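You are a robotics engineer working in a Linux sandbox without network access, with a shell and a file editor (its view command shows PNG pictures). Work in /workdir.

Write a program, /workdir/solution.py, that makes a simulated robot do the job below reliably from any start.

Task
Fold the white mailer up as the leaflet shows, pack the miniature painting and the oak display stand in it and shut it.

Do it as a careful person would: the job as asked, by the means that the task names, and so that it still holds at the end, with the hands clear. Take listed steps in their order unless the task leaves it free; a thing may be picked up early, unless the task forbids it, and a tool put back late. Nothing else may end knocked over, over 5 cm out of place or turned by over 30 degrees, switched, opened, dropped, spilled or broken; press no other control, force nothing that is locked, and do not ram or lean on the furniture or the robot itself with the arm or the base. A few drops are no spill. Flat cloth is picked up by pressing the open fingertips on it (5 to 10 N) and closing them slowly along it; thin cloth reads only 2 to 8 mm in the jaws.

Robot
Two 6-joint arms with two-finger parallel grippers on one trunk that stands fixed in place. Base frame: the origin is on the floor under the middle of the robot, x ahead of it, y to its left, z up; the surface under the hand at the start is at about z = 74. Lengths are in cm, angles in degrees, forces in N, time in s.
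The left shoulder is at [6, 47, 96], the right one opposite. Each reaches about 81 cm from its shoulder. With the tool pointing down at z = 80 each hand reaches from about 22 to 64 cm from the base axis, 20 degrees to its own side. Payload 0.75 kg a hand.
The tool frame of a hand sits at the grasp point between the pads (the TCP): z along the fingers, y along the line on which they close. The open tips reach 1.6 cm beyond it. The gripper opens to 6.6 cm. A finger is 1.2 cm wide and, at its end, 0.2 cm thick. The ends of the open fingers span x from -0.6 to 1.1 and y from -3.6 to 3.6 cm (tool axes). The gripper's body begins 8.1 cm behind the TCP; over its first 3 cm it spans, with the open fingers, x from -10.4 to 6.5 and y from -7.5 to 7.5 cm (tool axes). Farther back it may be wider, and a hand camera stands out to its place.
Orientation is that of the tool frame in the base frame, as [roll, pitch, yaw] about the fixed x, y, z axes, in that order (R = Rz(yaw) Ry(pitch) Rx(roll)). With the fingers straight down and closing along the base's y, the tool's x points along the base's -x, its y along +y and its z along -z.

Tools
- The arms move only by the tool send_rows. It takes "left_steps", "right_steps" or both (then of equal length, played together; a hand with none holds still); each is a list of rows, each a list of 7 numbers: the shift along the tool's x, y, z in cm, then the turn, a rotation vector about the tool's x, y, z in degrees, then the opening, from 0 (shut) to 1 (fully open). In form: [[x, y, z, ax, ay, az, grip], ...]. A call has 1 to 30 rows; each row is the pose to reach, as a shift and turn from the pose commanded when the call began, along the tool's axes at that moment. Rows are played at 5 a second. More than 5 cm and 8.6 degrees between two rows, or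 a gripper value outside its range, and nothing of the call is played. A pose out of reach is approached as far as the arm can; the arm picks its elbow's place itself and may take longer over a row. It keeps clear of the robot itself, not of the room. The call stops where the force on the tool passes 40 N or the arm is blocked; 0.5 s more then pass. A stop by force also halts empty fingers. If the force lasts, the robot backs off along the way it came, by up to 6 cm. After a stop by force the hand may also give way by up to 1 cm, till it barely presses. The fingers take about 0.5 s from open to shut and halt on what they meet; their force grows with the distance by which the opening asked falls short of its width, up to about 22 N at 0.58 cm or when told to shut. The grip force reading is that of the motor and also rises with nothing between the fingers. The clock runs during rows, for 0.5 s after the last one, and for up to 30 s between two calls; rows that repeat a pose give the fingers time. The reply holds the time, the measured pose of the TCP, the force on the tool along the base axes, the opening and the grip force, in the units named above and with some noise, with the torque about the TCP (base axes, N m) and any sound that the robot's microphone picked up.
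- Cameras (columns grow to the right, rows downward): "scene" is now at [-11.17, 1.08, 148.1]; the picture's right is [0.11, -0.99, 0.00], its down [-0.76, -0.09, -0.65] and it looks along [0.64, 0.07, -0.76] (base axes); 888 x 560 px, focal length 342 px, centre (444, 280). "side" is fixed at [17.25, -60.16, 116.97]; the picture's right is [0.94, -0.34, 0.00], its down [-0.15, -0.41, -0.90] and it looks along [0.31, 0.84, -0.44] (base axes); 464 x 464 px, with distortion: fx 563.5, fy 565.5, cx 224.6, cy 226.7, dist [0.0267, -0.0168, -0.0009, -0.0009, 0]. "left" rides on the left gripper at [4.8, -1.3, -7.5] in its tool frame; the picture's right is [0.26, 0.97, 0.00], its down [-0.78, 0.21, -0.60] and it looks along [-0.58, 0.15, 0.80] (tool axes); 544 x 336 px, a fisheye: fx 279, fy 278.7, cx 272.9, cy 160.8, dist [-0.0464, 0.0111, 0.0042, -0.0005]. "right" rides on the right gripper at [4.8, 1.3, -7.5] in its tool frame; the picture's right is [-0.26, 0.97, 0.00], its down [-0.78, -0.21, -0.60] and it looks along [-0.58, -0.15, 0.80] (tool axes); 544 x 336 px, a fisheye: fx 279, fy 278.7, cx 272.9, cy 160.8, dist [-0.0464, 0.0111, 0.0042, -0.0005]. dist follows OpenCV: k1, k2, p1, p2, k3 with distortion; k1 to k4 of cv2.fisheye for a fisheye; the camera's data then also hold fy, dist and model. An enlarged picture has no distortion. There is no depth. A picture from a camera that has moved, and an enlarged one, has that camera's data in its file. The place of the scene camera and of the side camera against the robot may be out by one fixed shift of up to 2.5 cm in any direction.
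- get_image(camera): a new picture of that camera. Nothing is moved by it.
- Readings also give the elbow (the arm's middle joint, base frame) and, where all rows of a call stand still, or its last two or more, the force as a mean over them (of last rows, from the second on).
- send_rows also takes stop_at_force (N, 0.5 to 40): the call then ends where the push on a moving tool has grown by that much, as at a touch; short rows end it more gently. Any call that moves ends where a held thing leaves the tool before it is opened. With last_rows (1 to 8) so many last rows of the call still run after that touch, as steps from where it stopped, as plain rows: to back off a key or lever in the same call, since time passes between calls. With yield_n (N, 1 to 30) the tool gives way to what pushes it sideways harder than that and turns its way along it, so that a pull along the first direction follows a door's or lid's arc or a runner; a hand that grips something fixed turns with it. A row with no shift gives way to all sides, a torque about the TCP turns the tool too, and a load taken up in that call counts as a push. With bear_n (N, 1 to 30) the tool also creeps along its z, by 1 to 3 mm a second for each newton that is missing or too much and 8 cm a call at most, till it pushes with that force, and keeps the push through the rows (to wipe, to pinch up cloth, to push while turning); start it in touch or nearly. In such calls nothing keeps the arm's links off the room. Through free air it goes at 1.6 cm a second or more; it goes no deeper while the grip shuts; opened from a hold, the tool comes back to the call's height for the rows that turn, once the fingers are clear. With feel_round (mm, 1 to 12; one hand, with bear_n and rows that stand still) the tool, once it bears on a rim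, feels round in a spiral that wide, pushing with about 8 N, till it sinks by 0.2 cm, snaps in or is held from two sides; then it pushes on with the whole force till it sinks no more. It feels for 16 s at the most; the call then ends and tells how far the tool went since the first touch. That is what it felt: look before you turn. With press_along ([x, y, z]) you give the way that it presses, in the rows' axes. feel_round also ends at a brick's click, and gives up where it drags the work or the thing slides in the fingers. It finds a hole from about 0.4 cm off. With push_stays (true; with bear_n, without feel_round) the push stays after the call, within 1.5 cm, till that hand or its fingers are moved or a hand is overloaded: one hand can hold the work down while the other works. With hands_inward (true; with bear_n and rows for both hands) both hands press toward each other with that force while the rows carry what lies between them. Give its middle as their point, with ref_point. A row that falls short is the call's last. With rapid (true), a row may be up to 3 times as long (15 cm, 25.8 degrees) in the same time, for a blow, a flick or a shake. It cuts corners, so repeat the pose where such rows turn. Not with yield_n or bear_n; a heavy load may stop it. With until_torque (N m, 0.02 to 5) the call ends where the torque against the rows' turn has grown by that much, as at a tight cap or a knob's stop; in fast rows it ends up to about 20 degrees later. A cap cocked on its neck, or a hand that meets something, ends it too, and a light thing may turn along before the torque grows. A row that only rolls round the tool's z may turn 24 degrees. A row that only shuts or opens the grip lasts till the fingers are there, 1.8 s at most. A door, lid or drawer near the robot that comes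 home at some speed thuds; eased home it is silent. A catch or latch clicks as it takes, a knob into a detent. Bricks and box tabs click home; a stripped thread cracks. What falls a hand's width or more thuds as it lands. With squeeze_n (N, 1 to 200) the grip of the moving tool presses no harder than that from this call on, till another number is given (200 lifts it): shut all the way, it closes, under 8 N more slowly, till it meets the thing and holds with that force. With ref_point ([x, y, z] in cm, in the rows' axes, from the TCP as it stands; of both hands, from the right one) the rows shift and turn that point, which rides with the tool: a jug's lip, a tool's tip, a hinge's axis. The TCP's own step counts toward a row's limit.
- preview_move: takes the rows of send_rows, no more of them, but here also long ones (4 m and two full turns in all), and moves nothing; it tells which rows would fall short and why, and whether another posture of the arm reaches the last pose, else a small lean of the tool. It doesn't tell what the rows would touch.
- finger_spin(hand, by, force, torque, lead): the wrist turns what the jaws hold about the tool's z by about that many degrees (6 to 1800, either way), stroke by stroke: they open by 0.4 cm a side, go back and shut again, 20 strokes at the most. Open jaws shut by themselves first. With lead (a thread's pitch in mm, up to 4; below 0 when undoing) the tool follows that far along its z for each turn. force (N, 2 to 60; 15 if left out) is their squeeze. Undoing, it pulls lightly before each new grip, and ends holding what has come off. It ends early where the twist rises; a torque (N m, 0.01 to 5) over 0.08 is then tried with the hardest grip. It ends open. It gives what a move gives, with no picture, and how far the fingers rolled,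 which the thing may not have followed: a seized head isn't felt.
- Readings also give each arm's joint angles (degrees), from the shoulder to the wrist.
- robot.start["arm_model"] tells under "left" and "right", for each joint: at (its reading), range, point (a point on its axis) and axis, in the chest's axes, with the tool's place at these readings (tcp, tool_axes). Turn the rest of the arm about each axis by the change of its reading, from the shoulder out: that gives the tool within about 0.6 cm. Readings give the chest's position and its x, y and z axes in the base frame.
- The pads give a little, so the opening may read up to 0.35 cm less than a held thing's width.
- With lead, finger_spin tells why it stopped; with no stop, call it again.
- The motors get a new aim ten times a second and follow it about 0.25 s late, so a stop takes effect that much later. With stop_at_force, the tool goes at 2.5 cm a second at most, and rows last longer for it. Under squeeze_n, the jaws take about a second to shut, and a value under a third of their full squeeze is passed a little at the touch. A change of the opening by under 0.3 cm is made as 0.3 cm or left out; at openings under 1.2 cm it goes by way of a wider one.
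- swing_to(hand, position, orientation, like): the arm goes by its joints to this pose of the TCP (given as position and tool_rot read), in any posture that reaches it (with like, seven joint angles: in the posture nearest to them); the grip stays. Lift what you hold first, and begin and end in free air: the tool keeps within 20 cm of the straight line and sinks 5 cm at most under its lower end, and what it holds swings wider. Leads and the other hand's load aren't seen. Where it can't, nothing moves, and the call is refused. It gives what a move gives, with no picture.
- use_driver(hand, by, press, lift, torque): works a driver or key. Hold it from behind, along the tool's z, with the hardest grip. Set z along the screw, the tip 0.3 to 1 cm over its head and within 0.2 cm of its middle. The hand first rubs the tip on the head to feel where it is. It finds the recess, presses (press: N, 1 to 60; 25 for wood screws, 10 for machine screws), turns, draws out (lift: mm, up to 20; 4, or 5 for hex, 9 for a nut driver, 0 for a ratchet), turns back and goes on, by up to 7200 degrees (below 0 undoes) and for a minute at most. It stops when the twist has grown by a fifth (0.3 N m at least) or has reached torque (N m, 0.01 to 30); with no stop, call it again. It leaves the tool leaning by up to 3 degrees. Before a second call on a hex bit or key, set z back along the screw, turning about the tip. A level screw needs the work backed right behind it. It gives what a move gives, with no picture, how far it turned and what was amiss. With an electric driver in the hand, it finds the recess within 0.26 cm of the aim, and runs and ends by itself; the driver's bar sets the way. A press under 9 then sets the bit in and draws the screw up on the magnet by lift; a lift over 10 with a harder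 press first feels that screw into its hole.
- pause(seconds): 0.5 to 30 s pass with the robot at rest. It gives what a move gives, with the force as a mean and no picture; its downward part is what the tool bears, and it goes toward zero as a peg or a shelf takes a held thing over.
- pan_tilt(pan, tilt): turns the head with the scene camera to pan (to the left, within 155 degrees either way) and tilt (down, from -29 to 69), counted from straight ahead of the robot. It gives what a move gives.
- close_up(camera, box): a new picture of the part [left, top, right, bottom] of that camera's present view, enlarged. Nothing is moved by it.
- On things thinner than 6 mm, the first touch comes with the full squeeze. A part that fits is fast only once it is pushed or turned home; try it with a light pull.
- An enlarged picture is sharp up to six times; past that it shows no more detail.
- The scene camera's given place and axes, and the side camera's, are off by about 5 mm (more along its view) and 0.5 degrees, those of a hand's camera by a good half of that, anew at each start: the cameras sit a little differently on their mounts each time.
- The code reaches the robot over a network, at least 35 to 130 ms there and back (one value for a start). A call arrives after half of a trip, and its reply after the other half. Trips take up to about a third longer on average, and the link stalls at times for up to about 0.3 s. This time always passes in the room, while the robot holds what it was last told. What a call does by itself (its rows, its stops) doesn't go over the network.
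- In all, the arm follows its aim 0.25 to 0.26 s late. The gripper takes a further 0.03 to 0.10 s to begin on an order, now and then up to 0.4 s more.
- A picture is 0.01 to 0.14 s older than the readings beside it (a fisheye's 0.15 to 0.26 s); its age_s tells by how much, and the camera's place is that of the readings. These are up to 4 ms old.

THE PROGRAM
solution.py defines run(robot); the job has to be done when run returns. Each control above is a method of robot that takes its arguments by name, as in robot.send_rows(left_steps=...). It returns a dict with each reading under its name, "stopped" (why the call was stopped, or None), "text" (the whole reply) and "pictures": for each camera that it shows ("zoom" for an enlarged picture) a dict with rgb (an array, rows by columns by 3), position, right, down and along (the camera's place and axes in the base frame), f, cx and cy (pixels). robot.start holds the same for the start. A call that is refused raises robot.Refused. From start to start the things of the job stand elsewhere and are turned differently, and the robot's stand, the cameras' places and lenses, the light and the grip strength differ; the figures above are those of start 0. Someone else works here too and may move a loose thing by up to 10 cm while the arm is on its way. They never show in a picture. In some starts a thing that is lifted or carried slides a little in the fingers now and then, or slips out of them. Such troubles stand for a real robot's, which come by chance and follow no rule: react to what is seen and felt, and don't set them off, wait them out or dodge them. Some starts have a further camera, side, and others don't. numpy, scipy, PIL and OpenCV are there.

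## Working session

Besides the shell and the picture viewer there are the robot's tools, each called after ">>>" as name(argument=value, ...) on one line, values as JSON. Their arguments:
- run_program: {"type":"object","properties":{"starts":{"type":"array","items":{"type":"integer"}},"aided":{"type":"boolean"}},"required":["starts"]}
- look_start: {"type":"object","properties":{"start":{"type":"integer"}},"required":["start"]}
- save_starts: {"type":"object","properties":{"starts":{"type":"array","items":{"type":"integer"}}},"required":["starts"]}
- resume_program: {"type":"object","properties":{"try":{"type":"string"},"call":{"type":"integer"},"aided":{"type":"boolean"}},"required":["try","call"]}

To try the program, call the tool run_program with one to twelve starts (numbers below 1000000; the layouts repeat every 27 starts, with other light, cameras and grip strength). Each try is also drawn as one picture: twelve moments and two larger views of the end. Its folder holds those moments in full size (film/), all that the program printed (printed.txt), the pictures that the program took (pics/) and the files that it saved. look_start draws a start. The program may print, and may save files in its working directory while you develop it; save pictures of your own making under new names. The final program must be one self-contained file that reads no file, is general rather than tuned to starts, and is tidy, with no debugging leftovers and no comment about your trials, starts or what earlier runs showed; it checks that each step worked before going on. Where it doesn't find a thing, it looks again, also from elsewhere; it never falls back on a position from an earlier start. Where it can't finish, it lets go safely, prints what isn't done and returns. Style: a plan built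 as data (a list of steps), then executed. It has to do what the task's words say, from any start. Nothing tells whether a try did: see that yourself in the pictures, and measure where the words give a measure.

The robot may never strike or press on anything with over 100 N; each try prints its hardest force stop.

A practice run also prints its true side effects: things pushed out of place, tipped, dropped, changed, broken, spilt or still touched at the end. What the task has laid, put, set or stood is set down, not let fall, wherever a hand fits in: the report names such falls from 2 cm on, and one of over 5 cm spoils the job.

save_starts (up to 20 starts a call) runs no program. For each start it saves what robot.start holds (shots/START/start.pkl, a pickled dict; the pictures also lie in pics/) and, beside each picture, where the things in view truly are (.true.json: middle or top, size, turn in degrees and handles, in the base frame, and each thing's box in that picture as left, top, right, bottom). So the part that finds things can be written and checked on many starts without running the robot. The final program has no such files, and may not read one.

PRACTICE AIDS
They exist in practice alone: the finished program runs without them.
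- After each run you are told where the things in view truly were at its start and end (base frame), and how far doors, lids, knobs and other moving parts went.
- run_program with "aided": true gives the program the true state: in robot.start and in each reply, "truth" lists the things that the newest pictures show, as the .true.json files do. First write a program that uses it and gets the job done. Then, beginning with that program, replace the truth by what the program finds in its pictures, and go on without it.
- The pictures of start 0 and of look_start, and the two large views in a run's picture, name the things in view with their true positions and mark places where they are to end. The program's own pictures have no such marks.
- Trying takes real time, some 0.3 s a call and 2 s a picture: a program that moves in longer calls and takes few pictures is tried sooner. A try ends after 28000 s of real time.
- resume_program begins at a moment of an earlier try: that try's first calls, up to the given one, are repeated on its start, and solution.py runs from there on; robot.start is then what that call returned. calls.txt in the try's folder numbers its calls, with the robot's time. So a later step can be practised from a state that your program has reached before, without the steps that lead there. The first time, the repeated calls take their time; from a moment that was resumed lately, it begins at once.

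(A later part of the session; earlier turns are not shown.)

```bash
cd /workdir; cat dev/core.py; cat dev/vis.py
```

```text
"""Folds the white mailer, packs the painting and the stand, and shuts the lid."""
import re
import warnings
from dataclasses import dataclass, field, replace

import cv2
import numpy as np
from scipy.spatial.transform import Rotation as Rot

warnings.filterwarnings('ignore', message='Gimbal lock')
HANDS = ('left', 'right')
TABLE = 74.0
UP = np.array([0, 0, 1.])


class Failed(Exception):
    """A step that cannot be done."""


# ---------------------------------------------------------------- geometry
def sind(a):
    return np.sin(np.radians(a))


def cosd(a):
    return np.cos(np.radians(a))


def unit(v):
    return np.array(v, float)/np.linalg.norm(v)


def rpy(v):
    return Rot.from_euler('xyz', v, degrees=True).as_matrix()


def rot(axis, deg):
    c, s = cosd(deg), sind(deg)
    return np.array({'x': [[1, 0, 0], [0, c, -s], [0, s, c]], 'y': [[c, 0, s], [0, 1, 0], [-s, 0, c]], 'z': [[c, -s, 0], [s, c, 0], [0, 0, 1]]}[axis])


def rotvec(R):
    return np.degrees(Rot.from_matrix(R).as_rotvec())


def turn(v):
    return Rot.from_rotvec(np.radians(v)).as_matrix()


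def frame(z, x):
    """Tool axes with the fingers along z and the tool's x as near to x as can be."""
    z = unit(z); x = unit(np.array(x, float)-z*(np.array(x, float)@z))
    return np.column_stack([x, np.cross(z, x), z])


# ---------------------------------------------------------------- the arms
SHOULDER = {'left': np.array([6., 47, 96]), 'right': np.array([6., -47, 96])}
SENSE = {'left': -1, 'right': 1}
UPPER, FORE, HAND, CRANK = 30.594, 30.0, 19.97, 11.31
LOW, HIGH = np.array([-175, -104, 13, -174, -104, -174.]), np.array([175, 69.7, 177, 174, 125, 174.])
LAG = np.array([0.17, 1.0, 0.45, 0.2, 0.27, 0.25])            # degrees that friction holds each joint back
SAG = np.array([0, 0.025, 0.015, 0.09, 0.07, 0])              # degrees per cm of the hand's lever
STIFF = np.array([250, 300, 780, 100, 400, 30.])              # N cm per degree
TIP = np.array([0.33, 0, 1.62])                               # between the fingers' ends, in the tool frame
OPEN = 6.6


def ik(hand, p, R, near=None):
    """Joint angles for a pose of the TCP, or None."""
    s = SENSE[hand]; w = p-HAND*R[:, 2]-SHOULDER[hand]; d = np.linalg.norm(w)
    if d >= UPPER+FORE:
        return None
    swivel = np.degrees(np.arctan2(w[1], w[0])); tilt = np.degrees(np.arctan2(np.hypot(w[0], w[1]), w[2]))
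    a, b = (np.degrees(np.arccos((u*u+d*d-v*v)/(2*u*d))) for u, v in ((UPPER, FORE), (FORE, UPPER)))
    M = (rot('z', swivel)@rot('y', tilt+b)).T@R
    wrist = np.degrees([s*np.arctan2(M[1, 2], M[0, 2]), np.arccos(np.clip(M[2, 2], -1, 1)), s*np.arctan2(M[2, 1], -M[2, 0])])
    q = np.array([s*swivel, tilt-a-CRANK, a+b+CRANK, *wrist])
    if near is None:
        return q
    ways = [q, q*[1, 1, 1, 1, -1, 1]+[0, 0, 0, 180, 0, 180]]
    return min(((v-near+180) % 360-180+near for v in ways), key=lambda v: np.abs(v-near).sum())


def within(q, margin=0):
    return q is not None and bool(np.all(q >= LOW+margin) and np.all(q <= HIGH-margin))


def chain(hand, q):
    """The TCP, the tool's axes, and a point and the axis of every joint."""
    s = SENSE[hand]; base = rot('z', s*q[0]); shoulder = SHOULDER[hand]
    elbow = shoulder+UPPER*(base@rot('y', q[1]+CRANK))[:, 2]
    fore = base@rot('y', q[1]+q[2]); wrist = elbow+FORE*fore[:, 2]
    rolled = fore@rot('z', s*q[3]); R = rolled@rot('y', q[4])@rot('z', s*q[5])
    return (wrist+HAND*R[:, 2], R, np.array([shoulder, shoulder, elbow, wrist, wrist, wrist]),
            np.array([s*UP, base[:, 1], base[:, 1], s*fore[:, 2], rolled[:, 1], s*R[:, 2]]))


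@dataclass
class Aim:
    """Where a hand is to be: at is the end of the finger on the tool's side (-1 or 1; 0 for between the two)."""
    at: np.ndarray
    R: np.ndarray
    gap: float = OPEN
    side: int = 0
    push: np.ndarray = field(default_factory=lambda: np.zeros(3))     # the force that it is to bear with
    bite: float = 0.                                                  # how much narrower than gap the jaws are told to go
    note: dict = None

    def tip(self, side=0):
        return self.at+self.R[:, 1]*(side-self.side)*self.gap/2

    def outline(self):
        """Points on the edges of the finger that is meant, or of both."""
        b = np.arange(0, 5.8, 0.15); sides = [self.side] if self.side else [-1, 1]
        return np.concatenate([np.column_stack([x, s*y, -b])@self.R.T+self.tip(s) for s in sides for x in (-0.52-0.32*b, 0.52+0.19*b) for y in (0.08*b, 0.1+0.45*b)])

    def toward(self, goal, f):
        mix = lambda a, b: a+f*(b-a)
        return Aim(mix(self.tip(goal.side), goal.at), self.R@turn(f*rotvec(self.R.T@goal.R)), mix(self.gap, goal.gap), goal.side,
                   mix(self.push, goal.push), mix(self.bite, goal.bite), goal.note)


class Arm:
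    """One arm's readings, and what is known of their errors."""

    def __init__(self, rig, name):
        self.rig, self.name = rig, name
        self.offset = np.zeros(6)                                     # from the read to the true joint angles
        self.trail = np.array([-LAG, LAG])                            # what a joint trails by, going up and going down
        self.command = (*self.read(), self.gap/OPEN); self.aim = self.now()

    def read(self):
        return np.array(self.rig.last[self.name+'_position'], float), rpy(self.rig.last[self.name+'_tool_rot'])

    @property
    def gap(self):
        return self.rig.last[self.name+'_finger_gap']

    @property
    def force(self):
        return np.array(self.rig.last[self.name+'_contact_force'], float)

    def joints(self):
        raw = np.delete(np.array(self.rig.last[self.name+'_joint angles'], float), 2); q = ik(self.name, *self.read(), raw)
        return raw if q is None or np.abs(q-raw).max() > 1.5 else q

    def now(self):
        p, R = chain(self.name, self.joints()+self.offset)[:2]
        return Aim(p+R@TIP, R, self.gap)

    def solve(self, aim, near=None):
        q = ik(self.name, aim.tip()-aim.R@TIP, aim.R, near)
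        return None if q is None else q-self.offset

    def rows(self, aims):
        """Poses to command so that the soft joints end up at the aims; the last joint angles; the way that each joint went."""
        q = self.joints(); rows = []
        for aim in aims:
            last, q = q, self.solve(aim, q)
            if not within(q):
                raise Failed(f'the {self.name} hand cannot reach {aim.at.round(1)}')
            way = np.clip((q-last)/0.1, -1, 1); _, R, points, axes = chain(self.name, q)
            torque = lambda at, force: np.sum(np.cross(at-points, force)*axes, 1)
            trail = SAG*torque(points[3]+9*R[:, 2]-R[:, 0], -UP)+self.trail[0]*(1+way)/2+self.trail[1]*(1-way)/2
            rows.append((*chain(self.name, np.clip(q-trail+torque(aim.at, aim.push)/STIFF, LOW, HIGH))[:2], np.clip((aim.gap-aim.bite)/OPEN, 0, 1)))
        return rows, q, way


class Rig:
    def __init__(self, robot):
        self.robot, self.last = robot, robot.start
        self.arms = {name: Arm(self, name) for name in HANDS}

    def swing(self, hand, aim):
        arm = self.arms[hand]; q = arm.solve(aim)
        if not within(q):
            raise Failed(f'the {hand} hand cannot reach {aim.at.round(1)}')
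        p, R = chain(hand, q)[:2]
        self.last = self.robot.swing_to(hand=hand, position=p.tolist(), orientation=Rot.from_matrix(R).as_euler('xyz', degrees=True).tolist(), like=np.insert(q, 2, 0).tolist())
        arm.command = p, R, arm.command[2]; arm.aim = replace(arm.aim, at=aim.tip(), R=aim.R, side=0)

    def move(self, ways, step=2.0, spin=5.0, hold=0, free=False, **options):
        """Takes each hand named in ways through its aims, in step with the other. Returns why it stopped, if it did."""
        ways = {self.arms[hand]: way if isinstance(way, list) else [way] for hand, way in ways.items()}
        aims = {arm: [arm.aim] for arm in ways}
        for i in range(max(map(len, ways.values()))):
            legs = {arm: (aims[arm][-1], way[min(i, len(way)-1)]) for arm, way in ways.items()}
            n = int(np.ceil(max(max(np.linalg.norm(b.at-a.tip(b.side))/step, np.linalg.norm(rotvec(a.R.T@b.R))/spin, np.linalg.norm(b.push-a.push)/10, abs(b.side*(b.gap-a.gap))/0.6, 0.1) for a, b in legs.values())))
            for arm, (a, b) in legs.items():
                aims[arm] += [a.toward(b, (k+1)/n) for k in range(n)]
        plans = {arm: arm.rows(aims[arm][1:]) for arm in ways}; before = {arm: arm.joints() for arm in ways}
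        stopped = self.send({arm: rows+rows[-1:]*hold for arm, (rows, _, _) in plans.items()}, **options)
        for arm, (_, q, way) in plans.items():
            arm.aim = aims[arm][-1]
            if free and not stopped:
                for j in np.nonzero((np.abs(way) == 1) & (np.abs(arm.joints()-before[arm]) > 0.3))[0]:
                    arm.trail[int(way[j] < 0), j] += 0.4*np.clip(arm.joints()[j]-q[j], -0.5, 0.5)
        if stopped:
            for arm in self.arms.values():
                arm.command = (*arm.read(), arm.command[2]); arm.aim = replace(arm.now(), gap=arm.aim.gap, bite=arm.aim.bite)
        return stopped

    def send(self, rows, **options):
        done = {arm: [arm.command] for arm in rows}
        while next(iter(rows.values())):
            if any(np.linalg.norm(r[0][0]-done[arm][-1][0]) > 4.8 or np.linalg.norm(rotvec(done[arm][-1][1].T@r[0][1])) > 8.3 for arm, r in rows.items()):
                for arm, r in rows.items():
                    p, R = done[arm][-1][:2]; r.insert(0, ((p+r[0][0])/2, R@turn(rotvec(R.T@r[0][1])/2), r[0][2]))
            else:
                for arm, r in rows.items():
                    done[arm].append(r.pop(0))
        for i in range(1, len(next(iter(done.values()))), 30):
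            steps = {}
            for arm, r in done.items():
                p0, R0, _ = arm.command; arm.command = r[i:i+30][-1]
                steps[arm.name+'_steps'] = [[*(R0.T@(p-p0)).tolist(), *rotvec(R0.T@R).tolist(), float(grip)] for p, R, grip in r[i:i+30]]
            self.last = self.robot.send_rows(**steps, **options)
            eased = re.search(r'row (\d+).*held thing left', self.last['stopped'] or '')
            if eased:                                                 # card that eases between the fingers counts as lost
                rest = {arm: r[min(i+int(eased[1])-1, len(r)-1):] for arm, r in done.items()}
                rest = {arm: rest.get(arm, [arm.command]*len(next(iter(rest.values())))) for arm in self.arms.values()}
                for arm in rest:
                    arm.command = (*arm.read(), arm.command[2])
                return self.send(rest, **options)
            if self.last['stopped'] or 'out of reach' in self.last['text']:
                return self.last['stopped'] or 'out of reach'
        return None

    def travel(self, ways, **options):
        """A move through free air, on which the wrist rolls the way that its range allows."""
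        paths = {}
        for hand, way in ways.items():
            arm = self.arms[hand]; start = arm.aim; q = arm.joints(); paths[hand] = []
            for goal in way if isinstance(way, list) else [way]:
                end = arm.solve(goal)
                if not within(end):
                    raise Failed(f'the {hand} hand cannot reach {goal.at.round(1)}')
                for f in (0.25, 0.5, 0.75):
                    between = replace(start.toward(goal, f), R=chain(hand, q+f*(end-q)+arm.offset)[1])
                    paths[hand].append(between)
                paths[hand].append(goal); start, q = goal, end
        return self.move(paths, step=4., spin=7.5, free=True, **options)

    def settle(self, hand, tolerance=0.08, tries=3):
        arm = self.arms[hand]
        for _ in range(tries):
            if np.linalg.norm(arm.now().at-arm.aim.tip()) > tolerance:
                self.move({hand: arm.aim}, free=True)

# ---------------------------------------------------------------- the mailer's shape
THICK = 0.3


def _panels():
    """name: (parent, point on the crease, way out from the crease, cut edges), all in the flat blank's frame."""
    def arc(cx, cy, r, a, b, n=5):
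        return [(cx+r*cosd(t), cy+r*sind(t)) for t in np.linspace(a, b, n)]
    ear = [(8.97, 5.95), (13.75, 5.95), (14.1, 6.3), (14.1, 9.75), (11.6, 11.2), (8.97, 11.37)]
    inner = [(15.92, 5.4), (21.4, 5.07), (21.4, 4.05), (21.7, 3.95), (21.7, 2.0), (21.4, 1.9)]
    tuck = [(7.7, 22.5), *arc(5.6, 25.7, 2.1, 0, 90)]
    out = {
        'floor': (None, (0, 0), (0, 0), [[(-9.32, -5.65)], [(9.32, -5.65)], [(9.32, 5.65)], [(-9.32, 5.65)]]),
        'front': ('floor', (0, -5.65), (0, -1), [[(8.97, -5.65)], [(8.97, -11.55), *arc(0, -11.55, 1.25, 0, 180), (-8.97, -11.55)], [(-8.97, -5.65)]]),
        'back': ('floor', (0, 5.65), (0, 1), [[(8.97, 5.65)], [(8.97, 11.55)], [(-8.97, 11.55)], [(-8.97, 5.65)]]),
        'lid': ('back', (0, 11.55), (0, 1), [[(8.18, 11.55)], [(8.18, 22.5)], [(-8.18, 22.5)], [(-8.18, 11.55)]]),
        'tuck': ('lid', (0, 22.5), (0, 1), [tuck+[(-x, y) for x, y in tuck[::-1]]])}
    for side, s in (('left', -1), ('right', 1)):
        def put(name, parent, x, cuts):
            out[f'{side} {name}'] = (parent, (s*x, 0), (s, 0), [[(s*a, b) for a, b in cut] for cut in cuts])
        put('front ear', 'front', 8.99, [[(x, -y) for x, y in ear]])
        put('back ear', 'back', 8.99, [ear])
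        put('outer', 'floor', 9.32, [[(9.32, 5.8), (15.22, 5.8)], [(15.22, -5.8), (9.32, -5.8)]])
        put('top', f'{side} outer', 15.22, [[(15.22, 5.4), (15.92, 5.4)], [(15.92, -5.4), (15.22, -5.4)]])
        put('inner', f'{side} top', 15.92, [inner+[(x, -y) for x, y in inner[::-1]]])
        put('wing', 'lid', 8.18, [[(8.18, 11.85), (9, 12), (10, 12.45), (11, 13.35), (12, 14.7), (13.1, 16.4), (13.1, 20.1), (8.18, 21.82)]])
    return out


PANELS = _panels()
OUTLINES = {name: np.array([p for cut in cuts for p in cut], float) for name, (_, _, _, cuts) in PANELS.items()}


def _rim(name, spacing=0.5):
    """Points along a panel's cut edges, and the way out of the panel at each."""
    x, y = OUTLINES[name].T
    sense = np.sign(np.sum(x*np.roll(y, -1)-y*np.roll(x, -1)))
    rim = []
    for cut in PANELS[name][3]:
        for a, b in zip(np.array(cut[:-1]), np.array(cut[1:])):
            n = int(round(np.linalg.norm(b-a)/spacing)); d = unit(b-a)
            rim += [(*(a+(b-a)*(i+0.5)/n), sense*d[1], -sense*d[0]) for i in range(n)]
    return np.array(rim).reshape(-1, 4)


RIMS = {name: _rim(name) for name in PANELS}


def placed(state):
    """Rotation and origin of every panel, for a state with x, y, yaw and the creases' angles."""
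    out = {'floor': (rot('z', state['yaw']), np.array([state['x'], state['y'], TABLE+THICK/2]))}
    for name, (parent, at, way, _) in PANELS.items():
        if parent:
            R, p = out[parent]; at = np.array([*at, 0.]); a = state.get(name, 0.)
            K = np.array([[0, 0, -way[0]], [0, 0, -way[1]], [way[0], way[1], 0]])
            fold = np.eye(3)+sind(a)*K+(1-cosd(a))*K@K
            out[name] = (R@fold, p+R@(at-fold@at))
    return out


# ---------------------------------------------------------------- cameras
class View:
    """A picture, with its camera turned about pivot and shifted from the place that is given for it."""

    def __init__(self, picture, pivot=np.zeros(3), shift=np.zeros(3), R=np.eye(3)):
        self.rgb = np.asarray(picture['rgb'])[..., :3].astype(np.uint8)
        self.pivot = pivot+shift
        self.at = self.pivot+R@(np.array(picture['position'], float)-pivot)
        self.axes = R@Rot.from_matrix(np.column_stack([picture[k] for k in ('right', 'down', 'along')])).as_matrix()
        self.f = np.array([picture['f'], picture.get('fy') or picture['f']], float)
        self.centre = np.array([picture['cx'], picture['cy']], float)
        self.dist = picture.get('dist'); self.fisheye = 'fish' in str(picture.get('model'))

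    def pixels(self, points, state={}):
        at, axes = self.pose(state)
        v = (np.asarray(points, float)-at)@axes
        if self.fisheye:
            r = np.hypot(v[..., 0], v[..., 1])+1e-9; t = np.arctan2(r, v[..., 2])
            scale = t*(1+sum(k*t**(2*i+2) for i, k in enumerate(self.dist)))/r
        else:
            scale = 1/np.maximum(v[..., 2], 1e-3)
        return v[..., :2]*scale[..., None]*self.f+self.centre

    def pose(self, state):
        shift = np.array([state.get('cam '+k, 0.) for k in 'xyz']); twist = np.array([state.get('cam r'+k, 0.) for k in 'xyz'])
        R = turn(twist)
        return self.pivot+shift+R@(self.at-self.pivot), R@self.axes

    def sample(self, image, px):
        return cv2.remap(image, px[..., 0].astype(np.float32)-HALF, px[..., 1].astype(np.float32)-HALF, cv2.INTER_LINEAR, borderMode=cv2.BORDER_REPLICATE)

    def inside(self, px, margin=3):
        return np.all((px > margin) & (px < np.array(self.rgb.shape[1::-1])-margin), axis=-1)


HALF = 0.5


def over(name, points):
    """Which points, given in a panel's own frame, lie over it."""
    poly = OUTLINES[name]; nxt = np.roll(poly, -1, 0); dy = nxt[:, 1]-poly[:, 1]; x, y = points[:, :1], points[:, 1:2]
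    crossing = ((poly[:, 1] > y) != (nxt[:, 1] > y)) & (x < poly[:, 0]+(y-poly[:, 1])*(nxt[:, 0]-poly[:, 0])/np.where(dy, dy, 1))
    return crossing.sum(1) % 2 == 1


def hidden(points, eye, panels, own):
    """Which points another panel hides from the eye."""
    out = np.zeros(len(points), bool)
    for name, (R, p) in panels.items():
        a = (eye-p)@R; b = (points-p)@R
        t = a[2]/(a[2]-b[:, 2]+1e-9)
        out |= over(name, a+t[:, None]*(b-a)) & (t > 0) & (t < 1) & (np.abs(b[:, 2]) > THICK) & (own != name)
    return out


def snap(view, light, edges, state, spread, reaches, floor):
    """Moves the values named in spread (their likely errors) till a shape's edges lie on those in the picture.

    edges(state, sight) gives points on the edges, the way out of the shape and along the edge at each, and, if sight
    is set, which of them show. The shape is lighter than floor in the picture light, and its surround darker."""
    keys = list(spread); sigma = np.array([spread[k] for k in keys]); first = np.array([state.get(k, 0.) for k in keys]); value = first.copy()

    def at(values):
        return {**state, **dict(zip(keys, values))}

    def seen(values):
        return view.pixels(edges(at(values), False)[0], at(values))
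    for reach in reaches:
        now = at(value); points, out, along, shown = edges(now, True); px = seen(value)
        tangent = view.pixels(points+0.1*along, now)-px; normal = tangent[:, ::-1]*[1, -1]; normal /= np.linalg.norm(normal, axis=1, keepdims=True)+1e-9
        widen = np.sum((view.pixels(points+0.1*out, now)-px)*normal, 1)/0.1; normal *= np.sign(widen)[:, None]
        scale = view.f[0]/np.linalg.norm(points-view.pose(now)[0], axis=1)
        steps = np.linspace(-1, 1, 41)*np.maximum(reach*scale, 3)[:, None]
        line = px[:, None]+steps[..., None]*normal[:, None]
        gap = np.maximum(1.2, 0.03*scale)[:, None, None]*normal[:, None]
        before = sum(view.sample(light, line-gap+k*tangent[:, None]) for k in (-1.5, 0, 1.5))/3
        after = sum(view.sample(light, line+gap+k*tangent[:, None]) for k in (-1.5, 0, 1.5))/3
        drop = (before-after)/(before+20)*(before > floor)
        best = np.argmax(drop*(1-0.3*np.linspace(-1, 1, 41)**2), 1); rows = np.arange(len(px))
        weight = np.clip(drop-0.7*drop[rows, best][:, None], 0, None)*(np.abs(np.arange(41)-best[:, None]) <= 6)+1e-12
        shown = shown & view.inside(px) & (np.abs(widen) > 0.12*scale)
        good = shown & (drop[rows, best] > 0.12) & (best > 0) & (best < 40)
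        target = px+((weight*steps).sum(1)/weight.sum(1))[:, None]*normal

        def misses(values):
            return (np.sum((seen(values)-target)*normal, 1)/scale)[good]
        miss = misses(value); step = np.zeros(len(keys))
        slope = np.column_stack([(misses(value+d)-miss)/0.01 for d in np.diag(sigma*0.01)])
        for tol in reach*np.array([0.5, 0.3, 0.2, 0.2, 0.2]):
            w = 1/(1+((miss+slope@step)/tol)**2)**2/(3*tol)**2
            firmness = slope.T@(slope*w[:, None])+np.eye(len(keys))
            step = -np.linalg.solve(firmness, slope.T@(w*miss)+(value-first)/sigma)
        value = value+step*sigma
    on = np.zeros(len(px), bool); on[good] = np.abs(misses(value)) < 0.08
    doubt = np.linalg.inv(firmness)*np.outer(sigma, sigma)
    return dict(state=at(value), doubt=doubt, error=dict(zip(keys, np.sqrt(np.diag(doubt)))), px=seen(value), on=on, vis=shown)


def fit(view, state, spread, reaches=(1.0, 0.5, 0.25, 0.12), use=None):
    """Lays the mailer's cut edges on those in the picture."""
    names = [n for n in (use or PANELS) if len(RIMS[n])]
    own = np.concatenate([[n]*len(RIMS[n]) for n in names]); face = {}

    def edges(now, sight):
        panels = placed(now); eye = view.pose(now)[0]
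        if sight:
            face.update({n: np.sign((eye-panels[n][1])@panels[n][0][:, 2])*THICK/2 for n in names})
        points = np.concatenate([RIMS[n][:, :2]@panels[n][0].T[:2]+face[n]*panels[n][0][:, 2]+panels[n][1] for n in names])
        if not sight:
            return (points,)
        out = np.concatenate([RIMS[n][:, 2:]@panels[n][0].T[:2] for n in names])
        along = np.concatenate([RIMS[n][:, :1:-1]*[1, -1]@panels[n][0].T[:2] for n in names])
        return points, out, along, ~hidden(points, eye, panels, own)
    light = cv2.GaussianBlur(view.rgb[..., [0, 2]].min(2).astype(np.float32), (0, 0), 0.8)
    result = snap(view, light, edges, state, spread, reaches, 70)
    result.update(found={n: int(result['on'][own == n].sum()) for n in names}, shown={n: int(result['vis'][own == n].sum()) for n in names})
    return result


FINGER = dict(near=0.85, far=-0.19, end=1.62, thick=0.08, flank=0.32, recess=0.08, ridge=0.19, back=0.47)


def fit_fingers(view, tcp, R, gap, spread={}):
    """How far the hand camera sits from its given place, in base axes, by the outline of the fingertips."""
    def edges(now, sight):
        points, out, along = [], [], []
        for s in (-1, 1):
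            near = np.array([now['near'], s*gap/2, now['end']]); far = np.array([now['far'], s*gap/2, now['end']])
            for a, b, way, n in ((near+0.2*(far-near), far+0.2*(near-far), [0, 0, 1], 8),
                                 (far+0.3*np.array([-now['flank'], s*now['recess'], -1]), far+2.2*np.array([-now['flank'], s*now['recess'], -1]), [-1, -s, 0], 12),
                                 (near+[0, s*now['thick'], 0]+0.3*np.array([now['ridge'], s*now['back'], -1]), near+[0, s*now['thick'], 0]+2.2*np.array([now['ridge'], s*now['back'], -1]), [1, s, 0], 12)):
                points += list(np.linspace(a, b, n)); out += [unit(way)]*n; along += [unit(b-a)]*n
        return np.array(points)@R.T+tcp, np.array(out)@R.T, np.array(along)@R.T, True
    dark = 255-cv2.GaussianBlur(np.minimum(view.rgb.max(2), 125).astype(np.float32), (0, 0), 0.8)*2
    shape = np.array(edges(FINGER, True)[:2]); inner, outer = shape[0]-0.12*shape[1], shape[0]+0.12*shape[1]
    grid = np.stack(np.meshgrid(*[np.arange(-0.7, 0.71, 0.07)]*3), -1).reshape(-1, 1, 3)
    contrast = np.minimum(view.sample(dark, view.pixels(inner-grid))-view.sample(dark, view.pixels(outer-grid)), 60).mean(1)
    guess = dict(zip(('cam x', 'cam y', 'cam z'), grid[np.argmax(contrast), 0]))
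    return snap(view, dark, edges, {**FINGER, **guess}, spread or dict.fromkeys(guess, 0.3), (0.25, 0.12, 0.08), 80)
```

```bash
cd /workdir; cat dev/job.py
```

```text
# ---------------------------------------------------------------- the job
CAMERA = [f'cam {k}' for k in ('x', 'y', 'z', 'rx', 'ry', 'rz')]
PLACE = ('x', 'y', 'yaw')
SIDE = {'left': -1, 'right': 1}
OTHER = {'left': 'right', 'right': 'left'}
X, Y = np.eye(3)[:2]
HINGE, WALL = 5.65, 5.9
SPRING = 0.015                                                        # N cm per degree, for each cm of a crease
LENGTH = {name: np.ptp(OUTLINES[name]@np.abs(out[::-1])) for name, (_, _, out, _) in PANELS.items()}


def lean(to_x, to_y, x):
    """Tool axes for a hand whose wrist leans by these angles toward the mailer's X and Y."""
    return frame([-np.tan(np.radians(to_x)), -np.tan(np.radians(to_y)), -1], x)


def pose(s, outward, backward, spin):
    """Tool axes for a hand that leans toward side s and toward the lid; spin turns the tool's x from that side toward the lid."""
    z = lean(s*outward, backward, X)[:, 2]
    return turn(np.degrees(np.arccos(-z[2]))*unit(np.cross(-UP, z)+1e-9))@frame(-UP, [s*cosd(spin), sind(spin), 0])


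class Eyes(Rig):
    """Learns the mailer's place and the errors of arms and cameras from every picture, by a Kalman filter."""
    PARTS = {'left': slice(3, 15), 'right': slice(15, 27), 'scene': slice(27, 33)}
    PIVOT = np.array([35, 5, TABLE])

    def __init__(self, robot):
        super().__init__(robot)
        self.state = {}
        self.scene = robot.get_image(camera='scene')['pictures']['scene']
        self.mounts = {camera: np.zeros(6) for camera in self.PARTS}
        self.doubt = np.diag(np.array([2, 2, 2]+[0.8, 0.8, 0.8, 2.5, 0.8, 3, 0.08, 0.08, 0.1, 0.35, 0.35, 0.35]*2+[1.3, 1.3, 2, 0.6, 0.6, 0.6])**2)

    @property
    def axes(self):
        return rot('z', self.state['yaw'])

    @property
    def origin(self):
        return np.array([self.state['x'], self.state['y'], TABLE])

    def disturbed(self, moved, turned):
        self.doubt[:3, :3] += np.diag([moved, moved, turned])**2

    def find_mounts(self):
        for hand, arm in self.arms.items():
            p, R = arm.read()
            found = fit_fingers(View(self.robot.get_image(camera=hand)['pictures'][hand]), p, R, arm.gap)
            self.mounts[hand][:3] = R.T@[found['state'][k] for k in CAMERA[:3]]

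    def close_up(self, at, half):
        u, v = View(self.scene).pixels(at); wide = half*self.scene['f']/np.linalg.norm(at-self.scene['position'])
        return self.robot.close_up(camera='scene', box=[int(u-wide), int(v-0.63*wide), int(u+wide), int(v+0.63*wide)])['pictures']['zoom']

    def view(self, camera, picture):
        """The picture as from the camera's true place, and how that place depends on the filter's values."""
        slope = np.zeros((6, len(self.doubt))); mount = self.mounts[camera]
        if camera == 'scene':
            view = View(picture, self.PIVOT, mount[:3], turn(mount[3:])); slope[:, self.PARTS[camera]] = np.eye(6)
        else:
            arm = self.arms[camera]; p0, R0 = arm.read(); p, R, points, axes = chain(camera, arm.joints()+arm.offset)
            view = View(picture, p0+R0@TIP, p-p0+(R-R0)@TIP+R@mount[:3], R@turn(mount[3:])@R0.T)
            slope[:, self.PARTS[camera]] = np.block([[np.radians(np.cross(axes, view.pivot-points)).T, R, 0*R], [axes.T, 0*R, R]])
        slope[0, 0] = slope[1, 1] = slope[5, 2] = -1; slope[:3, 2] = np.radians(np.cross(view.pivot-self.origin, UP))
        return view, slope

    def look(self, camera, **creases):
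        """Finds the mailer in a new picture; creases names the angles to be measured, and how far each may be off."""
        picture = self.close_up(self.origin+self.axes@[0, 5, 3], 33) if camera == 'scene' else self.robot.get_image(camera=camera)['pictures'][camera]
        view, slope = self.view(camera, picture)
        moved, _, turned = np.sqrt(np.diag(self.doubt)[:3]); before = np.array([self.state[k] for k in PLACE])
        if moved > 0.6:
            self.state = fit(view, self.state, dict(x=moved, y=moved, yaw=turned), (3, 2, 1.5, 1))['state']; view, slope = self.view(camera, picture)
        expected = slope@self.doubt@slope.T+np.diag([0.02]*3+[0.03]*3 if camera == 'scene' else [0.07]*3+[0.18]*3)**2
        spread = np.minimum(2*np.sqrt(np.diag(expected)), [1.5]*3+[4]*3)
        found = fit(view, self.state, {**dict(zip(CAMERA, spread)), **creases}, (2, 1.4)*bool(spread[3:5].max() > 2)+(1., 0.5, 0.25, 0.12))
        error = np.array([found['state'].pop(k) for k in CAMERA]); self.state = found['state']
        gain = self.doubt@slope.T@np.linalg.inv(expected+found['doubt'][:6, :6]); change = gain@(error+slope[:, :3]@([self.state[k] for k in PLACE]-before))
        self.doubt = self.doubt-gain@slope@self.doubt
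        self.state.update(zip(PLACE, before+change[:3]))
        for name, part in self.PARTS.items():
            self.mounts[name] += change[part][-6:]
        for hand, arm in self.arms.items():
            arm.offset = arm.offset+change[self.PARTS[hand]][:6]
        seen(self, camera, error, creases, found)
        if camera == 'scene' and found['on'].sum() < 0.15*found['vis'].sum():
            raise Failed('the mailer is not where it was')
        return found


class Job(Eyes):
    def aim(self, at, R, gap=OPEN, side=0, push=0., bite=0.):
        """An aim given in the mailer's frame; push is downward."""
        return Aim(self.origin+self.axes@np.array(at, float), self.axes@R, gap, side, -push*UP, bite)

    def act(self, ways, **options):
        stopped = self.move(ways, **options)
        if stopped:
            raise Failed(stopped)

    def rise(self, *hands, height=14.):
        ways = {}
        for hand in hands:
            aim = self.arms[hand].aim
            ways[hand] = [replace(aim, push=np.zeros(3)), replace(aim, at=np.array([*aim.at[:2], max(aim.at[2], TABLE+height)]), push=np.zeros(3))]
        self.move(ways, step=3.)

    def aside(self, *hands):
        self.travel({hand: Aim(np.array([36, -29.*SIDE[hand]+2, TABLE+19]), frame([0, 0.3*SIDE[hand], -1], [-1, -SIDE[hand], 0])) for hand in hands})

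    def hold(self, hand, at, R, push=15.):
        """Presses the blank down with shut fingers."""
        self.travel({hand: self.aim([*at, 9], R, 0)})
        self.move({hand: self.aim([*at, 1.2], R, 0)}, free=True)
        self.act({hand: [self.aim([*at, THICK], R, 0), self.aim([*at, THICK], R, 0, push=push)]}, step=0.5)

    def calibrate(self):
        self.look('scene')
        for hand in HANDS:
            s = SIDE[hand]
            for ahead, forward, outward, spin in ((0, 0, 15, 0), (4, -35, 15, 50), (0, 30, 30, -50), (6, -15, 45, 0)):
                R = frame([-np.tan(np.radians(forward)), s*np.tan(np.radians(outward)), -1], rot('z', spin)@[-0.5, -s, 0])
                self.travel({hand: Aim(self.origin+[ahead, -s*10, 10], R)}); self.look(hand)
            self.aside(hand)

    def drag(self, x, y, yaw, reach=12.5):
        def both(z, push=0.):
            return {hand: self.aim([SIDE[hand]*reach, 0, z], lean(SIDE[hand]*12, 0, SIDE[hand]*X), 0, push=push) for hand in HANDS}
        self.travel(both(3)); self.act(both(THICK), step=0.7); self.act(both(THICK, 7))
        self.state.update(x=x, y=y, yaw=yaw)
        self.act(both(THICK, 7), step=0.8, spin=3); self.act(both(THICK)); self.move(both(5)); self.disturbed(1.5, 6)

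    def straddle(self, hand, name, crease, out, length, x, goal):
        """Lifts a flap off the table: one finger stands just inside its crease, the other grips its edge, and the hand rolls."""
        arm = self.arms[hand]; out = np.array(out, float); R = frame(-UP, x); side = -int(np.sign(R[:, 1]@out)); wide = min(OPEN, length+0.8)
        axis = np.cross(out, UP); level = -np.degrees(0.37/wide)

        def at(roll, z=THICK, gap=wide, **more):
            return self.aim(np.array([*crease, z])-0.35*out, turn(roll*axis)@R, gap, side, **more)
        self.travel({hand: at(level, 7)}); self.move({hand: at(level, 3)}, free=True); self.disturbed(0.3, 1); self.look(hand, **{name: 5})
        self.move({hand: at(level, 1.2)}, step=0.7, free=True)
        self.act({hand: at(level)}, step=0.3); rep(self, 'down', hand)
        for _ in range(6):
            angle = self.state.get(name, 0.); grip = 0.2+length*cosd(angle); push = 12 if angle < 15 else 6
            self.act({hand: at(level, push=push)})
            self.move({hand: at(level, gap=grip, bite=1.5 if angle < 30 else 0.8, push=push)}, squeeze_n=10, hold=2); rep(self, 'close', hand)
            while angle >= 30 and grip > THICK and not self.gripping(hand):
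                grip = max(THICK, min(grip, arm.gap)-0.6); angle = np.degrees(np.arccos((grip-THICK)/length))
                self.move({hand: at(level, gap=grip, bite=0.8, push=push)}, hold=1); rep(self, 'more', hand)
            pinched = arm.gap < 1; angle = 90 if pinched else angle; roll = min(goal-angle, 52)+level*(not pinched)
            grips = (THICK, THICK) if pinched else (grip-0.1, grip-0.4)
            stopped = self.move({hand: [at(roll*f, gap=gap, bite=1.5, push=push) for f, gap in zip((0.5, 1), grips)]}, spin=3, squeeze_n=20 if pinched else 10); rep(self, 'roll', hand)
            held = not stopped and self.last[hand+'_gripper_force'] > 3; reached = angle+roll-level
            if held and pinched:
                self.last = self.robot.pause(seconds=30); rep(self, 'held', hand)
                self.move({hand: at(-5, gap=THICK, bite=1.5, push=push)}); self.move({hand: at(-5, gap=2.5, push=3)}, hold=1); rep(self, 'back', hand)
            else:
                self.act({hand: [replace(at(0, push=3), R=arm.aim.R), at(level, push=3)]}); rep(self, 'back', hand)
            if held:
                self.state[name] = (0.59 if pinched else 0.45)*reached
                if reached > goal-8:
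                    break

    def gripping(self, hand):
        return self.last[hand+'_gripper_force'] > 6.5

    def lift_side(self, hand):
        s = SIDE[hand]
        self.straddle(hand, f'{hand} inner', (s*15.92, 0), s*X, 5.48, Y, 53); self.rise(hand, height=8); self.aside(hand)

    def lift_wing(self, hand='left'):
        s = SIDE[hand]
        self.straddle(hand, f'{hand} wing', (s*8.18, 17.6), s*X, 4.92, Y, 40); self.rise(hand, height=8)

    def lift_front(self, hand='left', along=4.):
        self.straddle(hand, 'front', (along, -HINGE), -Y, WALL, -X, 138); self.rise(hand, height=10)

    def against(self, name, angle, spot, R, gap=0., side=0, off=0., force=0., face=-1, **creases):
        """The aim that puts a finger on a panel's outer face, the fingertip over spot, when the panel is folded to angle."""
        axes, origin = placed({**self.state, name: angle, **creases})[name]
        aim = Aim(origin+axes@[*spot, 0], self.axes@R, gap, side, -face*force*axes[:, 2])
        points = (aim.outline()-origin)@axes
        depth = np.max(-face*points[over(name, points), 2], initial=0)
        return replace(aim, at=aim.at+face*axes[:, 2]*(depth+THICK/2+off))

    def arc(self, name, keys, start, end, **more):
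        """Aims that take a panel from one angle to another. keys has, for some angles, the spot to push on and the tool's axes."""
        angles = [k[0] for k in keys]; aims = []; rest = self.state.get(name, 0.); _, crease, out, _ = PANELS[name]
        for angle in np.linspace(start, end, int(abs(end-start)/6)+2):
            at = np.interp(angle, angles, range(len(keys))); i = min(int(at), len(keys)-2); (_, a, A), (_, b, B) = keys[i:i+2]
            spot = np.array(a)+(at-i)*(np.array(b)-a); R = A@turn((at-i)*rotvec(A.T@B))
            force = SPRING*LENGTH[name]*np.clip(min(angle-rest, angle/2), 0, None)/((spot-crease)@out)
            aims.append(replace(self.against(name, angle, spot, R, force=force, **more), note={name: angle}))
        return aims

    def firm(self, hand, tolerance=0.1):
        """Pushes on till the hand is where it was aimed."""
        arm = self.arms[hand]; goal = arm.aim; way = unit(goal.push)
        for _ in range(3):
            short = (goal.at-arm.now().tip(goal.side))@way
            if short > tolerance:
                self.act({hand: replace(arm.aim, at=arm.aim.at+short*way)})
        return (goal.at-arm.now().tip(goal.side))@way

    def fold(self, hand, name, keys, angle, wait, approach, **more):
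        """Over-folds a panel with a fingertip, and lets it spring back."""
        rest = self.state.get(name, 0.); path = self.arc(name, keys, rest-3, angle, **more)
        self.travel({hand: [replace(path[0], at=path[0].at+self.axes@v) for v in approach[:1]]})
        self.move({hand: [replace(path[0], at=path[0].at+self.axes@v) for v in approach[1:]]}, free=True); rep(self, 'near', hand)
        self.act({hand: path}, step=1.); rep(self, 'over', hand)
        self.firm(hand); rep(self, 'firm', hand, OTHER[hand])
        if wait:
            self.last = self.robot.pause(seconds=wait)
        self.state[name] = rest = max(rest, angle*(0.52+0.08*np.sqrt(wait/30)))
        path = self.arc(name, keys, angle, rest-12, **more)
        self.act({hand: path}, step=1.5); rep(self, 'back', hand)
        return path[-1]

    def track(self, hand, aims):
        """Goes from aim to aim, and takes the miss at each into account for the next."""
        arm = self.arms[hand]; miss = np.zeros(3)
        for aim in aims:
            self.act({hand: replace(aim, at=aim.at+miss)}, step=0.6)
            miss += np.clip(0.7*(aim.at-arm.now().tip(aim.side)), -0.3, 0.3); rep(self, 'track', hand)

    def raise_back(self, angle=98, wait=20):
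        self.hold('right', (2, -1.6), pose(1, 4, -15, 90))
        def fork(twist, back, up=0.7):
            return frame([1, -back, -up], rot('x', twist)@-Y)
        keys = [(18, (-7.3, 14), fork(5, 0)), (40, (-7.3, 13), fork(30, 0.1, 0.6)), (65, (-7.3, 12.5), fork(55, 0.15, 0.5)), (100, (-7.3, 12.4), fork(80, 0.05, 0.45))]
        R = fork(0, 0); side = -int(np.sign(R[2, 1])); hand = 'left'
        under = [self.aim([x, 14.6, z], R, OPEN, side) for x, z in ((-15, 5), (-15, 1.5), (-14, 0.7), (-12.3, 0.45), (-10.5, 0.35), (-8.9, 0.3), (-8.7, 1.5), (-7.3, 2.2))]
        self.travel({hand: under[0]}); self.look(hand); self.move({hand: under[1]}, free=True); self.track(hand, under[2:])
        self.act({hand: self.arc('back', keys, 20, 60, gap=OPEN, side=side)}, step=1.); rep(self, 'half', hand)
        self.act({hand: self.arc('back', keys, 60, angle, gap=OPEN, side=side)}, step=1.); self.firm(hand); rep(self, 'over', hand, 'right')
        self.last = self.robot.pause(seconds=wait); self.state['back'] = 0.55*angle
        path = self.arc('back', keys, angle, 45, gap=OPEN, side=side)
        self.act({hand: path+[replace(path[-1], at=path[-1].at+self.axes@[-9, 0.5, 4])]}); rep(self, 'out', hand)
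        self.rise(*HANDS); self.aside(*HANDS); self.disturbed(0.7, 3); self.look('scene', back=12, lid=8, **{'left back ear': 6, 'left wing': 8})

    def lid_grip(self, back, lid, gap, out=0., **more):
        """The left hand on the lid's faces, from the side."""
        axes, origin = placed({**self.state, 'back': back, 'lid': lid})['lid']; R = axes@frame([cosd(33), -sind(33), 0], Y)
        return Aim(origin+axes@[-6.8, 15.3, 0]-out*R[:, 2], R, gap, note=dict(back=back, lid=lid), **more)

    def fold_back(self, angle=143, wait=30):
        start, lid = self.state['back'], self.state.get('lid', 0.)
        def swing(a, b):
            return [self.lid_grip(t, np.interp(t, [85, 112], [0, -7]), THICK, bite=1.5, push=np.interp(t, [85, 105, 130], [0, 1, 1])*np.array([0, 0, -3.])) for t in np.linspace(a, b, int(abs(b-a)/6)+2)]
        self.hold('right', (1, -1.2), pose(1, 3, -21, 90))
        self.travel({'left': self.lid_grip(start, lid, 5.5, 9)}); self.move({'left': self.lid_grip(start, lid, 5.5)}, free=True); rep(self, 'in', 'left')
        self.act({'left': self.lid_grip(start, lid, THICK, bite=1.5)}, squeeze_n=22, hold=3); rep(self, 'pinch', 'left')
        self.act({'left': swing(start, 112)}); rep(self, 'half', 'left', 'right')
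        hold = self.arms['right'].aim; free = replace(hold, push=np.zeros(3))
        self.act({'right': [free, replace(free, at=free.at+self.axes@[0.5, -2.5, 7.5]), replace(free, at=free.at+self.axes@[22, -5, 11])]}, step=3.); rep(self, 'left', 'left')
        self.act({'left': swing(112, angle)}); rep(self, 'over', 'left')
        self.last = self.robot.pause(seconds=wait); rep(self, 'held', 'left')
        self.act({'left': swing(angle, 83)}); rep(self, 'back', 'left'); self.state.update(back=82, lid=-3)
        self.move({'left': [self.lid_grip(83, 0, 5.5), self.lid_grip(83, 0, 5.5), self.lid_grip(83, 0, 5.5, 9)]})
        self.aside(*HANDS); self.disturbed(1, 3)
        self.look('scene', back=8, lid=8, front=4, **{'left back ear': 8, 'right back ear': 8, 'left wing': 8})

    def steady(self, hand):
        s = SIDE[hand]
        self.hold(hand, (s*3.6, -2.2), pose(s, 17, -3, 180), 12)

    def fold_ears(self, hand, angle=140, wait=30):
        s = SIDE[hand]; self.steady(OTHER[hand])
        for end, e, tools in (('back', 1, [(50, -13, -88), (43, -22, -90), (47, -28, -100)]), ('front', -1, [(42, -5, 0), (45, -7, 0), (45, -8, 0)])):
            keys = [(a, (s*13., e*8.3), pose(s, *tool)) for a, tool in zip((0, 70, 140), tools)]
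            last = self.fold(hand, f'{hand} {end} ear', keys, angle, wait, [(s*6, e*1.5, 8), (s*4, e*1.5, 3), (0, e*1.2, 0)])
            self.move({hand: [replace(last, at=last.at+self.axes@v) for v in ([s*2, 0, 1], [s*6, 0, 7])]})
        self.rise(*HANDS); self.aside(*HANDS); self.disturbed(0.7, 3)
        self.look('scene', front=4, back=4, lid=4, **{f'{hand} front ear': 10, f'{hand} back ear': 10})

    def brace(self, hand):
        """Holds both walls upright: the fingers pull the back ear down, and the hand's camera block bears on the front wall."""
        s = SIDE[hand]

        def at(y, z, tilt, gap, **more):
            return self.aim([s*8.99, y, z], pose(s, 0, -tilt, -90), gap, **more)
        self.steady(OTHER[hand]); self.travel({hand: [at(1.3, 8, 45, 3.), at(1.3, 1.8, 45, 3.)]}); rep(self, 'near', hand)
        for _ in range(1+(self.state['back'] < 80)):
            self.act({hand: [replace(self.arms[hand].aim, push=np.zeros(3), gap=3., bite=0.), at(3.9, 1.8, 45, 3.)]}, step=0.6); rep(self, 'in', hand)
            self.act({hand: at(3.9, 1.8, 45, THICK, bite=1.5)}, squeeze_n=22, hold=3); rep(self, 'pinch', hand)
            self.act({hand: at(3.65, 1.35, 41, THICK, bite=1.5, push=6)}, step=0.3); rep(self, 'pulled', hand)
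        self.state.update(front=91, back=92)
        self.rise(OTHER[hand]); rep(self, 'alone', hand)

    def clamp(self, hand):
        """Holds the box by its front wall, which this sets upright."""
        s = SIDE[hand]; R = pose(s, 16, 0, 180)
        self.travel({hand: self.aim([s*3.5, -6.5, 10], R, 4.5)}); self.move({hand: self.aim([s*3.5, -6.5, 1.8], R, 4.5)}, free=True)
        self.act({hand: [self.aim([s*3.5, -HINGE, 1.8], R, 2.), self.aim([s*3.5, -HINGE, 1.8], R, THICK, bite=1.5)]}, squeeze_n=22, hold=3); self.state['front'] = 90
        self.act({hand: self.aim([s*3.5, -HINGE, 1.8], R, THICK, bite=1.5, push=10)}); rep(self, 'clamp', hand)

    def unclamp(self, hand):
        aim = replace(self.arms[hand].aim, push=np.zeros(3))
        self.move({hand: [aim, replace(aim, gap=3., bite=0.)]}, hold=2)

    def side_path(self, hand, shapes, y=-1.8):
        """Aims for a fingertip on the inner wall. A shape holds the three creases' angles, the hand's lean, the tip's distance from
        the inner crease, its push inward and down, and the room that the other finger leaves behind the outer wall."""
        s = SIDE[hand]; aims = []
        for i in np.arange(0, len(shapes)-0.9, 1/3):
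            outer, top, inner, tilt, reach, inward, down, spare = (np.interp(i, range(len(shapes)), v) for v in np.array(shapes, float).T)
            R = pose(s, tilt, np.interp(tilt, [8, 30], [-24, -10]), -90); side = int(np.sign(-s*R[0, 1])); shape = {f'{hand} outer': outer, f'{hand} top': top}
            aim = self.against(f'{hand} inner', inner, (s*(15.92+reach), y), R, side=side, **shape)
            axes, origin = placed({**self.state, **shape})[f'{hand} outer']
            span = np.max(side*(aim.at-origin-np.array([[s*15.22, 0, -THICK/2], [s*13, 0, -THICK/2]])@axes.T)@aim.R[:, 1])
            aims.append(replace(aim, at=np.array([*aim.at[:2], max(aim.at[2], TABLE+0.9)]), gap=0. if np.isnan(spare) else float(np.clip(span+spare, 3*(outer < 89), OPEN)),
                                push=self.axes@[-s*inward, 0, -down], note={**shape, f'{hand} inner': inner}))
        return aims

    def raise_side(self, hand):
        s = SIDE[hand]; shut = np.nan
        path = self.side_path(hand, [(0, 0, 18, 38, 5., 0, 0, shut), (8, 6, 36, 38, 4.4, 1, 0, shut), (29, 9, 42, 38, 4., 1, 0, shut), (57, 10, 44, 38, 4., 1, 0, shut), (88, 10, 42, 38, 4.2, 1.5, 0, shut)])
        self.travel({hand: replace(path[0], at=path[0].at+self.axes@[s*2, 0, 6])}); self.move({hand: replace(path[0], at=path[0].at+self.axes@[s*1.5, 0, 0])}, free=True)
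        for a in range(0, 12, 3):
            self.act({hand: path[a:a+4]}, step=1.); rep(self, f'up {a}', hand)
        self.act({hand: [replace(a, at=a.at+self.axes@[s*k/6, 0, k/5]) for k, a in enumerate(path[:4:-1])]+[replace(path[5], at=path[5].at+self.axes@[s*4, 0, 1])]}); rep(self, 'off', hand)
        self.state.update({f'{hand} outer': 45, f'{hand} top': 1, f'{hand} inner': 24})

    def wall_grip(self, hand, gap, z=1.5, **more):
        s = SIDE[hand]
        return self.aim([s*8.97, -1.2, z], pose(s, 0, -23, -90), gap, **more)

    def fold_side(self, hand):
        s = SIDE[hand]
        path = self.side_path(hand, [(38, 1, 24, 52, 1.5, 0, 0, 1), (65, 4, 28, 42, 1.5, 1, 0, 1), (90, 5, 30, 32, 1.5, 2, 1, 1), (91, 15, 52, 26, 1.5, 7, 4, 1), (91, 45, 55, 20, 1.8, 6, 6, 0.8),
                                     (91, 72, 58, 14, 2.4, 3, 6, 0.5), (90, 88, 58, 8, 3.5, 0, 4, 0.3), (90, 92, 62, 2, 5., 0, 2, 0.2)], y=-1.2)
        self.travel({hand: replace(path[0], at=path[0].at+self.axes@[s*2, 0, 0])})
        for a, b in zip((0, 13, 16, 19), (13, 16, 19, 22)):
            self.act({hand: path[a:b]}, step=1., squeeze_n=12); rep(self, f'side {b}', hand)
        self.state.update({f'{hand} {k}': 90 for k in ('outer', 'top', 'inner')})
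        for z in (1.5, 1.7, 1.9):
            self.act({hand: replace(self.wall_grip(hand, 0.9, z, bite=1.), side=0)}, hold=3, squeeze_n=22); rep(self, 'squeeze', hand)
            if self.arms[hand].gap < 1.05:
                break
        self.act({hand: self.wall_grip(hand, 0.9, z-0.4, bite=1., push=8)}, hold=1); rep(self, 'down', hand)

    def pull_back_wall(self, hand):
        """Sets the back wall upright by its ear."""
        s = SIDE[hand]; R = pose(s, 3, -28, -90)
        self.travel({hand: self.aim([s*9.3, 1, 10], R, 4.)}); self.move({hand: [self.aim([s*9.3, 2.4, 7], R, 4.), self.aim([s*9.3, 2.4, 3.6], R, 4.)]}, free=True); rep(self, 'in', hand)
        self.act({hand: self.aim([s*9.1, 2.4, 3.6], R, THICK, bite=1.5)}, squeeze_n=22, hold=3); rep(self, 'pinch', hand)
        self.act({hand: self.aim([s*9.1, 1.6, 2.5], rot('x', 10)@R, THICK, bite=1.5, push=8)}, step=0.3); self.state['back'] = 90; rep(self, 'pulled', hand)

    def leave_side(self, hand):
        s = SIDE[hand]; grip = self.wall_grip(hand, 2.5)
        self.move({hand: [replace(self.arms[hand].aim, push=np.zeros(3)), grip]}, hold=1); rep(self, 'open', hand)
        wide = replace(grip, gap=OPEN, at=grip.at+self.axes@[s*0.5, -1.3, 3])
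        self.act({hand: [wide, replace(wide, at=wide.at-7*wide.R[:, 2]+self.axes@[s*1.5, 0, 0])]}); rep(self, 'out', hand)

    def press_top(self, hand, y=1.):
        """One finger stands behind the outer wall; the other lies on the wall's top and presses it down."""
        s = SIDE[hand]; R = pose(s, 60, -10, -90); side = int(np.sign(s*R[0, 1]))

        def behind(x, z, gap, **more):
            return self.aim([s*x, y, z], R, gap, side, **more)
        self.travel({hand: [behind(17, 9, OPEN), behind(14, 2.8, OPEN)]})
        self.act({hand: [behind(11.3, 2.7, OPEN), behind(9.6, 2.3, OPEN)]}, step=1.); rep(self, 'behind', hand)
        self.act({hand: behind(9.6, 2.3, 4.4)}, squeeze_n=22); rep(self, 'on', hand)
        for push in (8, 14, 20):
            self.act({hand: behind(9.6, 2., 4.1, bite=0.5, push=push)}, hold=1); rep(self, f'press {push}', hand)

    def push_inner(self, hand, y=-2.1):
        """Pushes the lower edge of the far side's inner wall home."""
        s = -SIDE[hand]; far = OTHER[hand]; R = pose(-s, 31, -5, 113); shape = {f'{far} outer': 90, f'{far} top': 85}
        path = [replace(self.against(f'{far} inner', angle, (s*20.3, y), R, force=force, **shape), note={**shape, f'{far} inner': angle}) for angle, force in ((30, 0), (45, 0), (60, 0), (72, 4), (84, 8), (95, 8))]
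        self.travel({hand: replace(path[0], at=path[0].at+self.axes@[-s*2, 0, 2])})
        for part in (path[:3], path[3:4], path[4:5], path[5:]):
            self.act({hand: part}, step=0.7); rep(self, 'push', hand, far)
```

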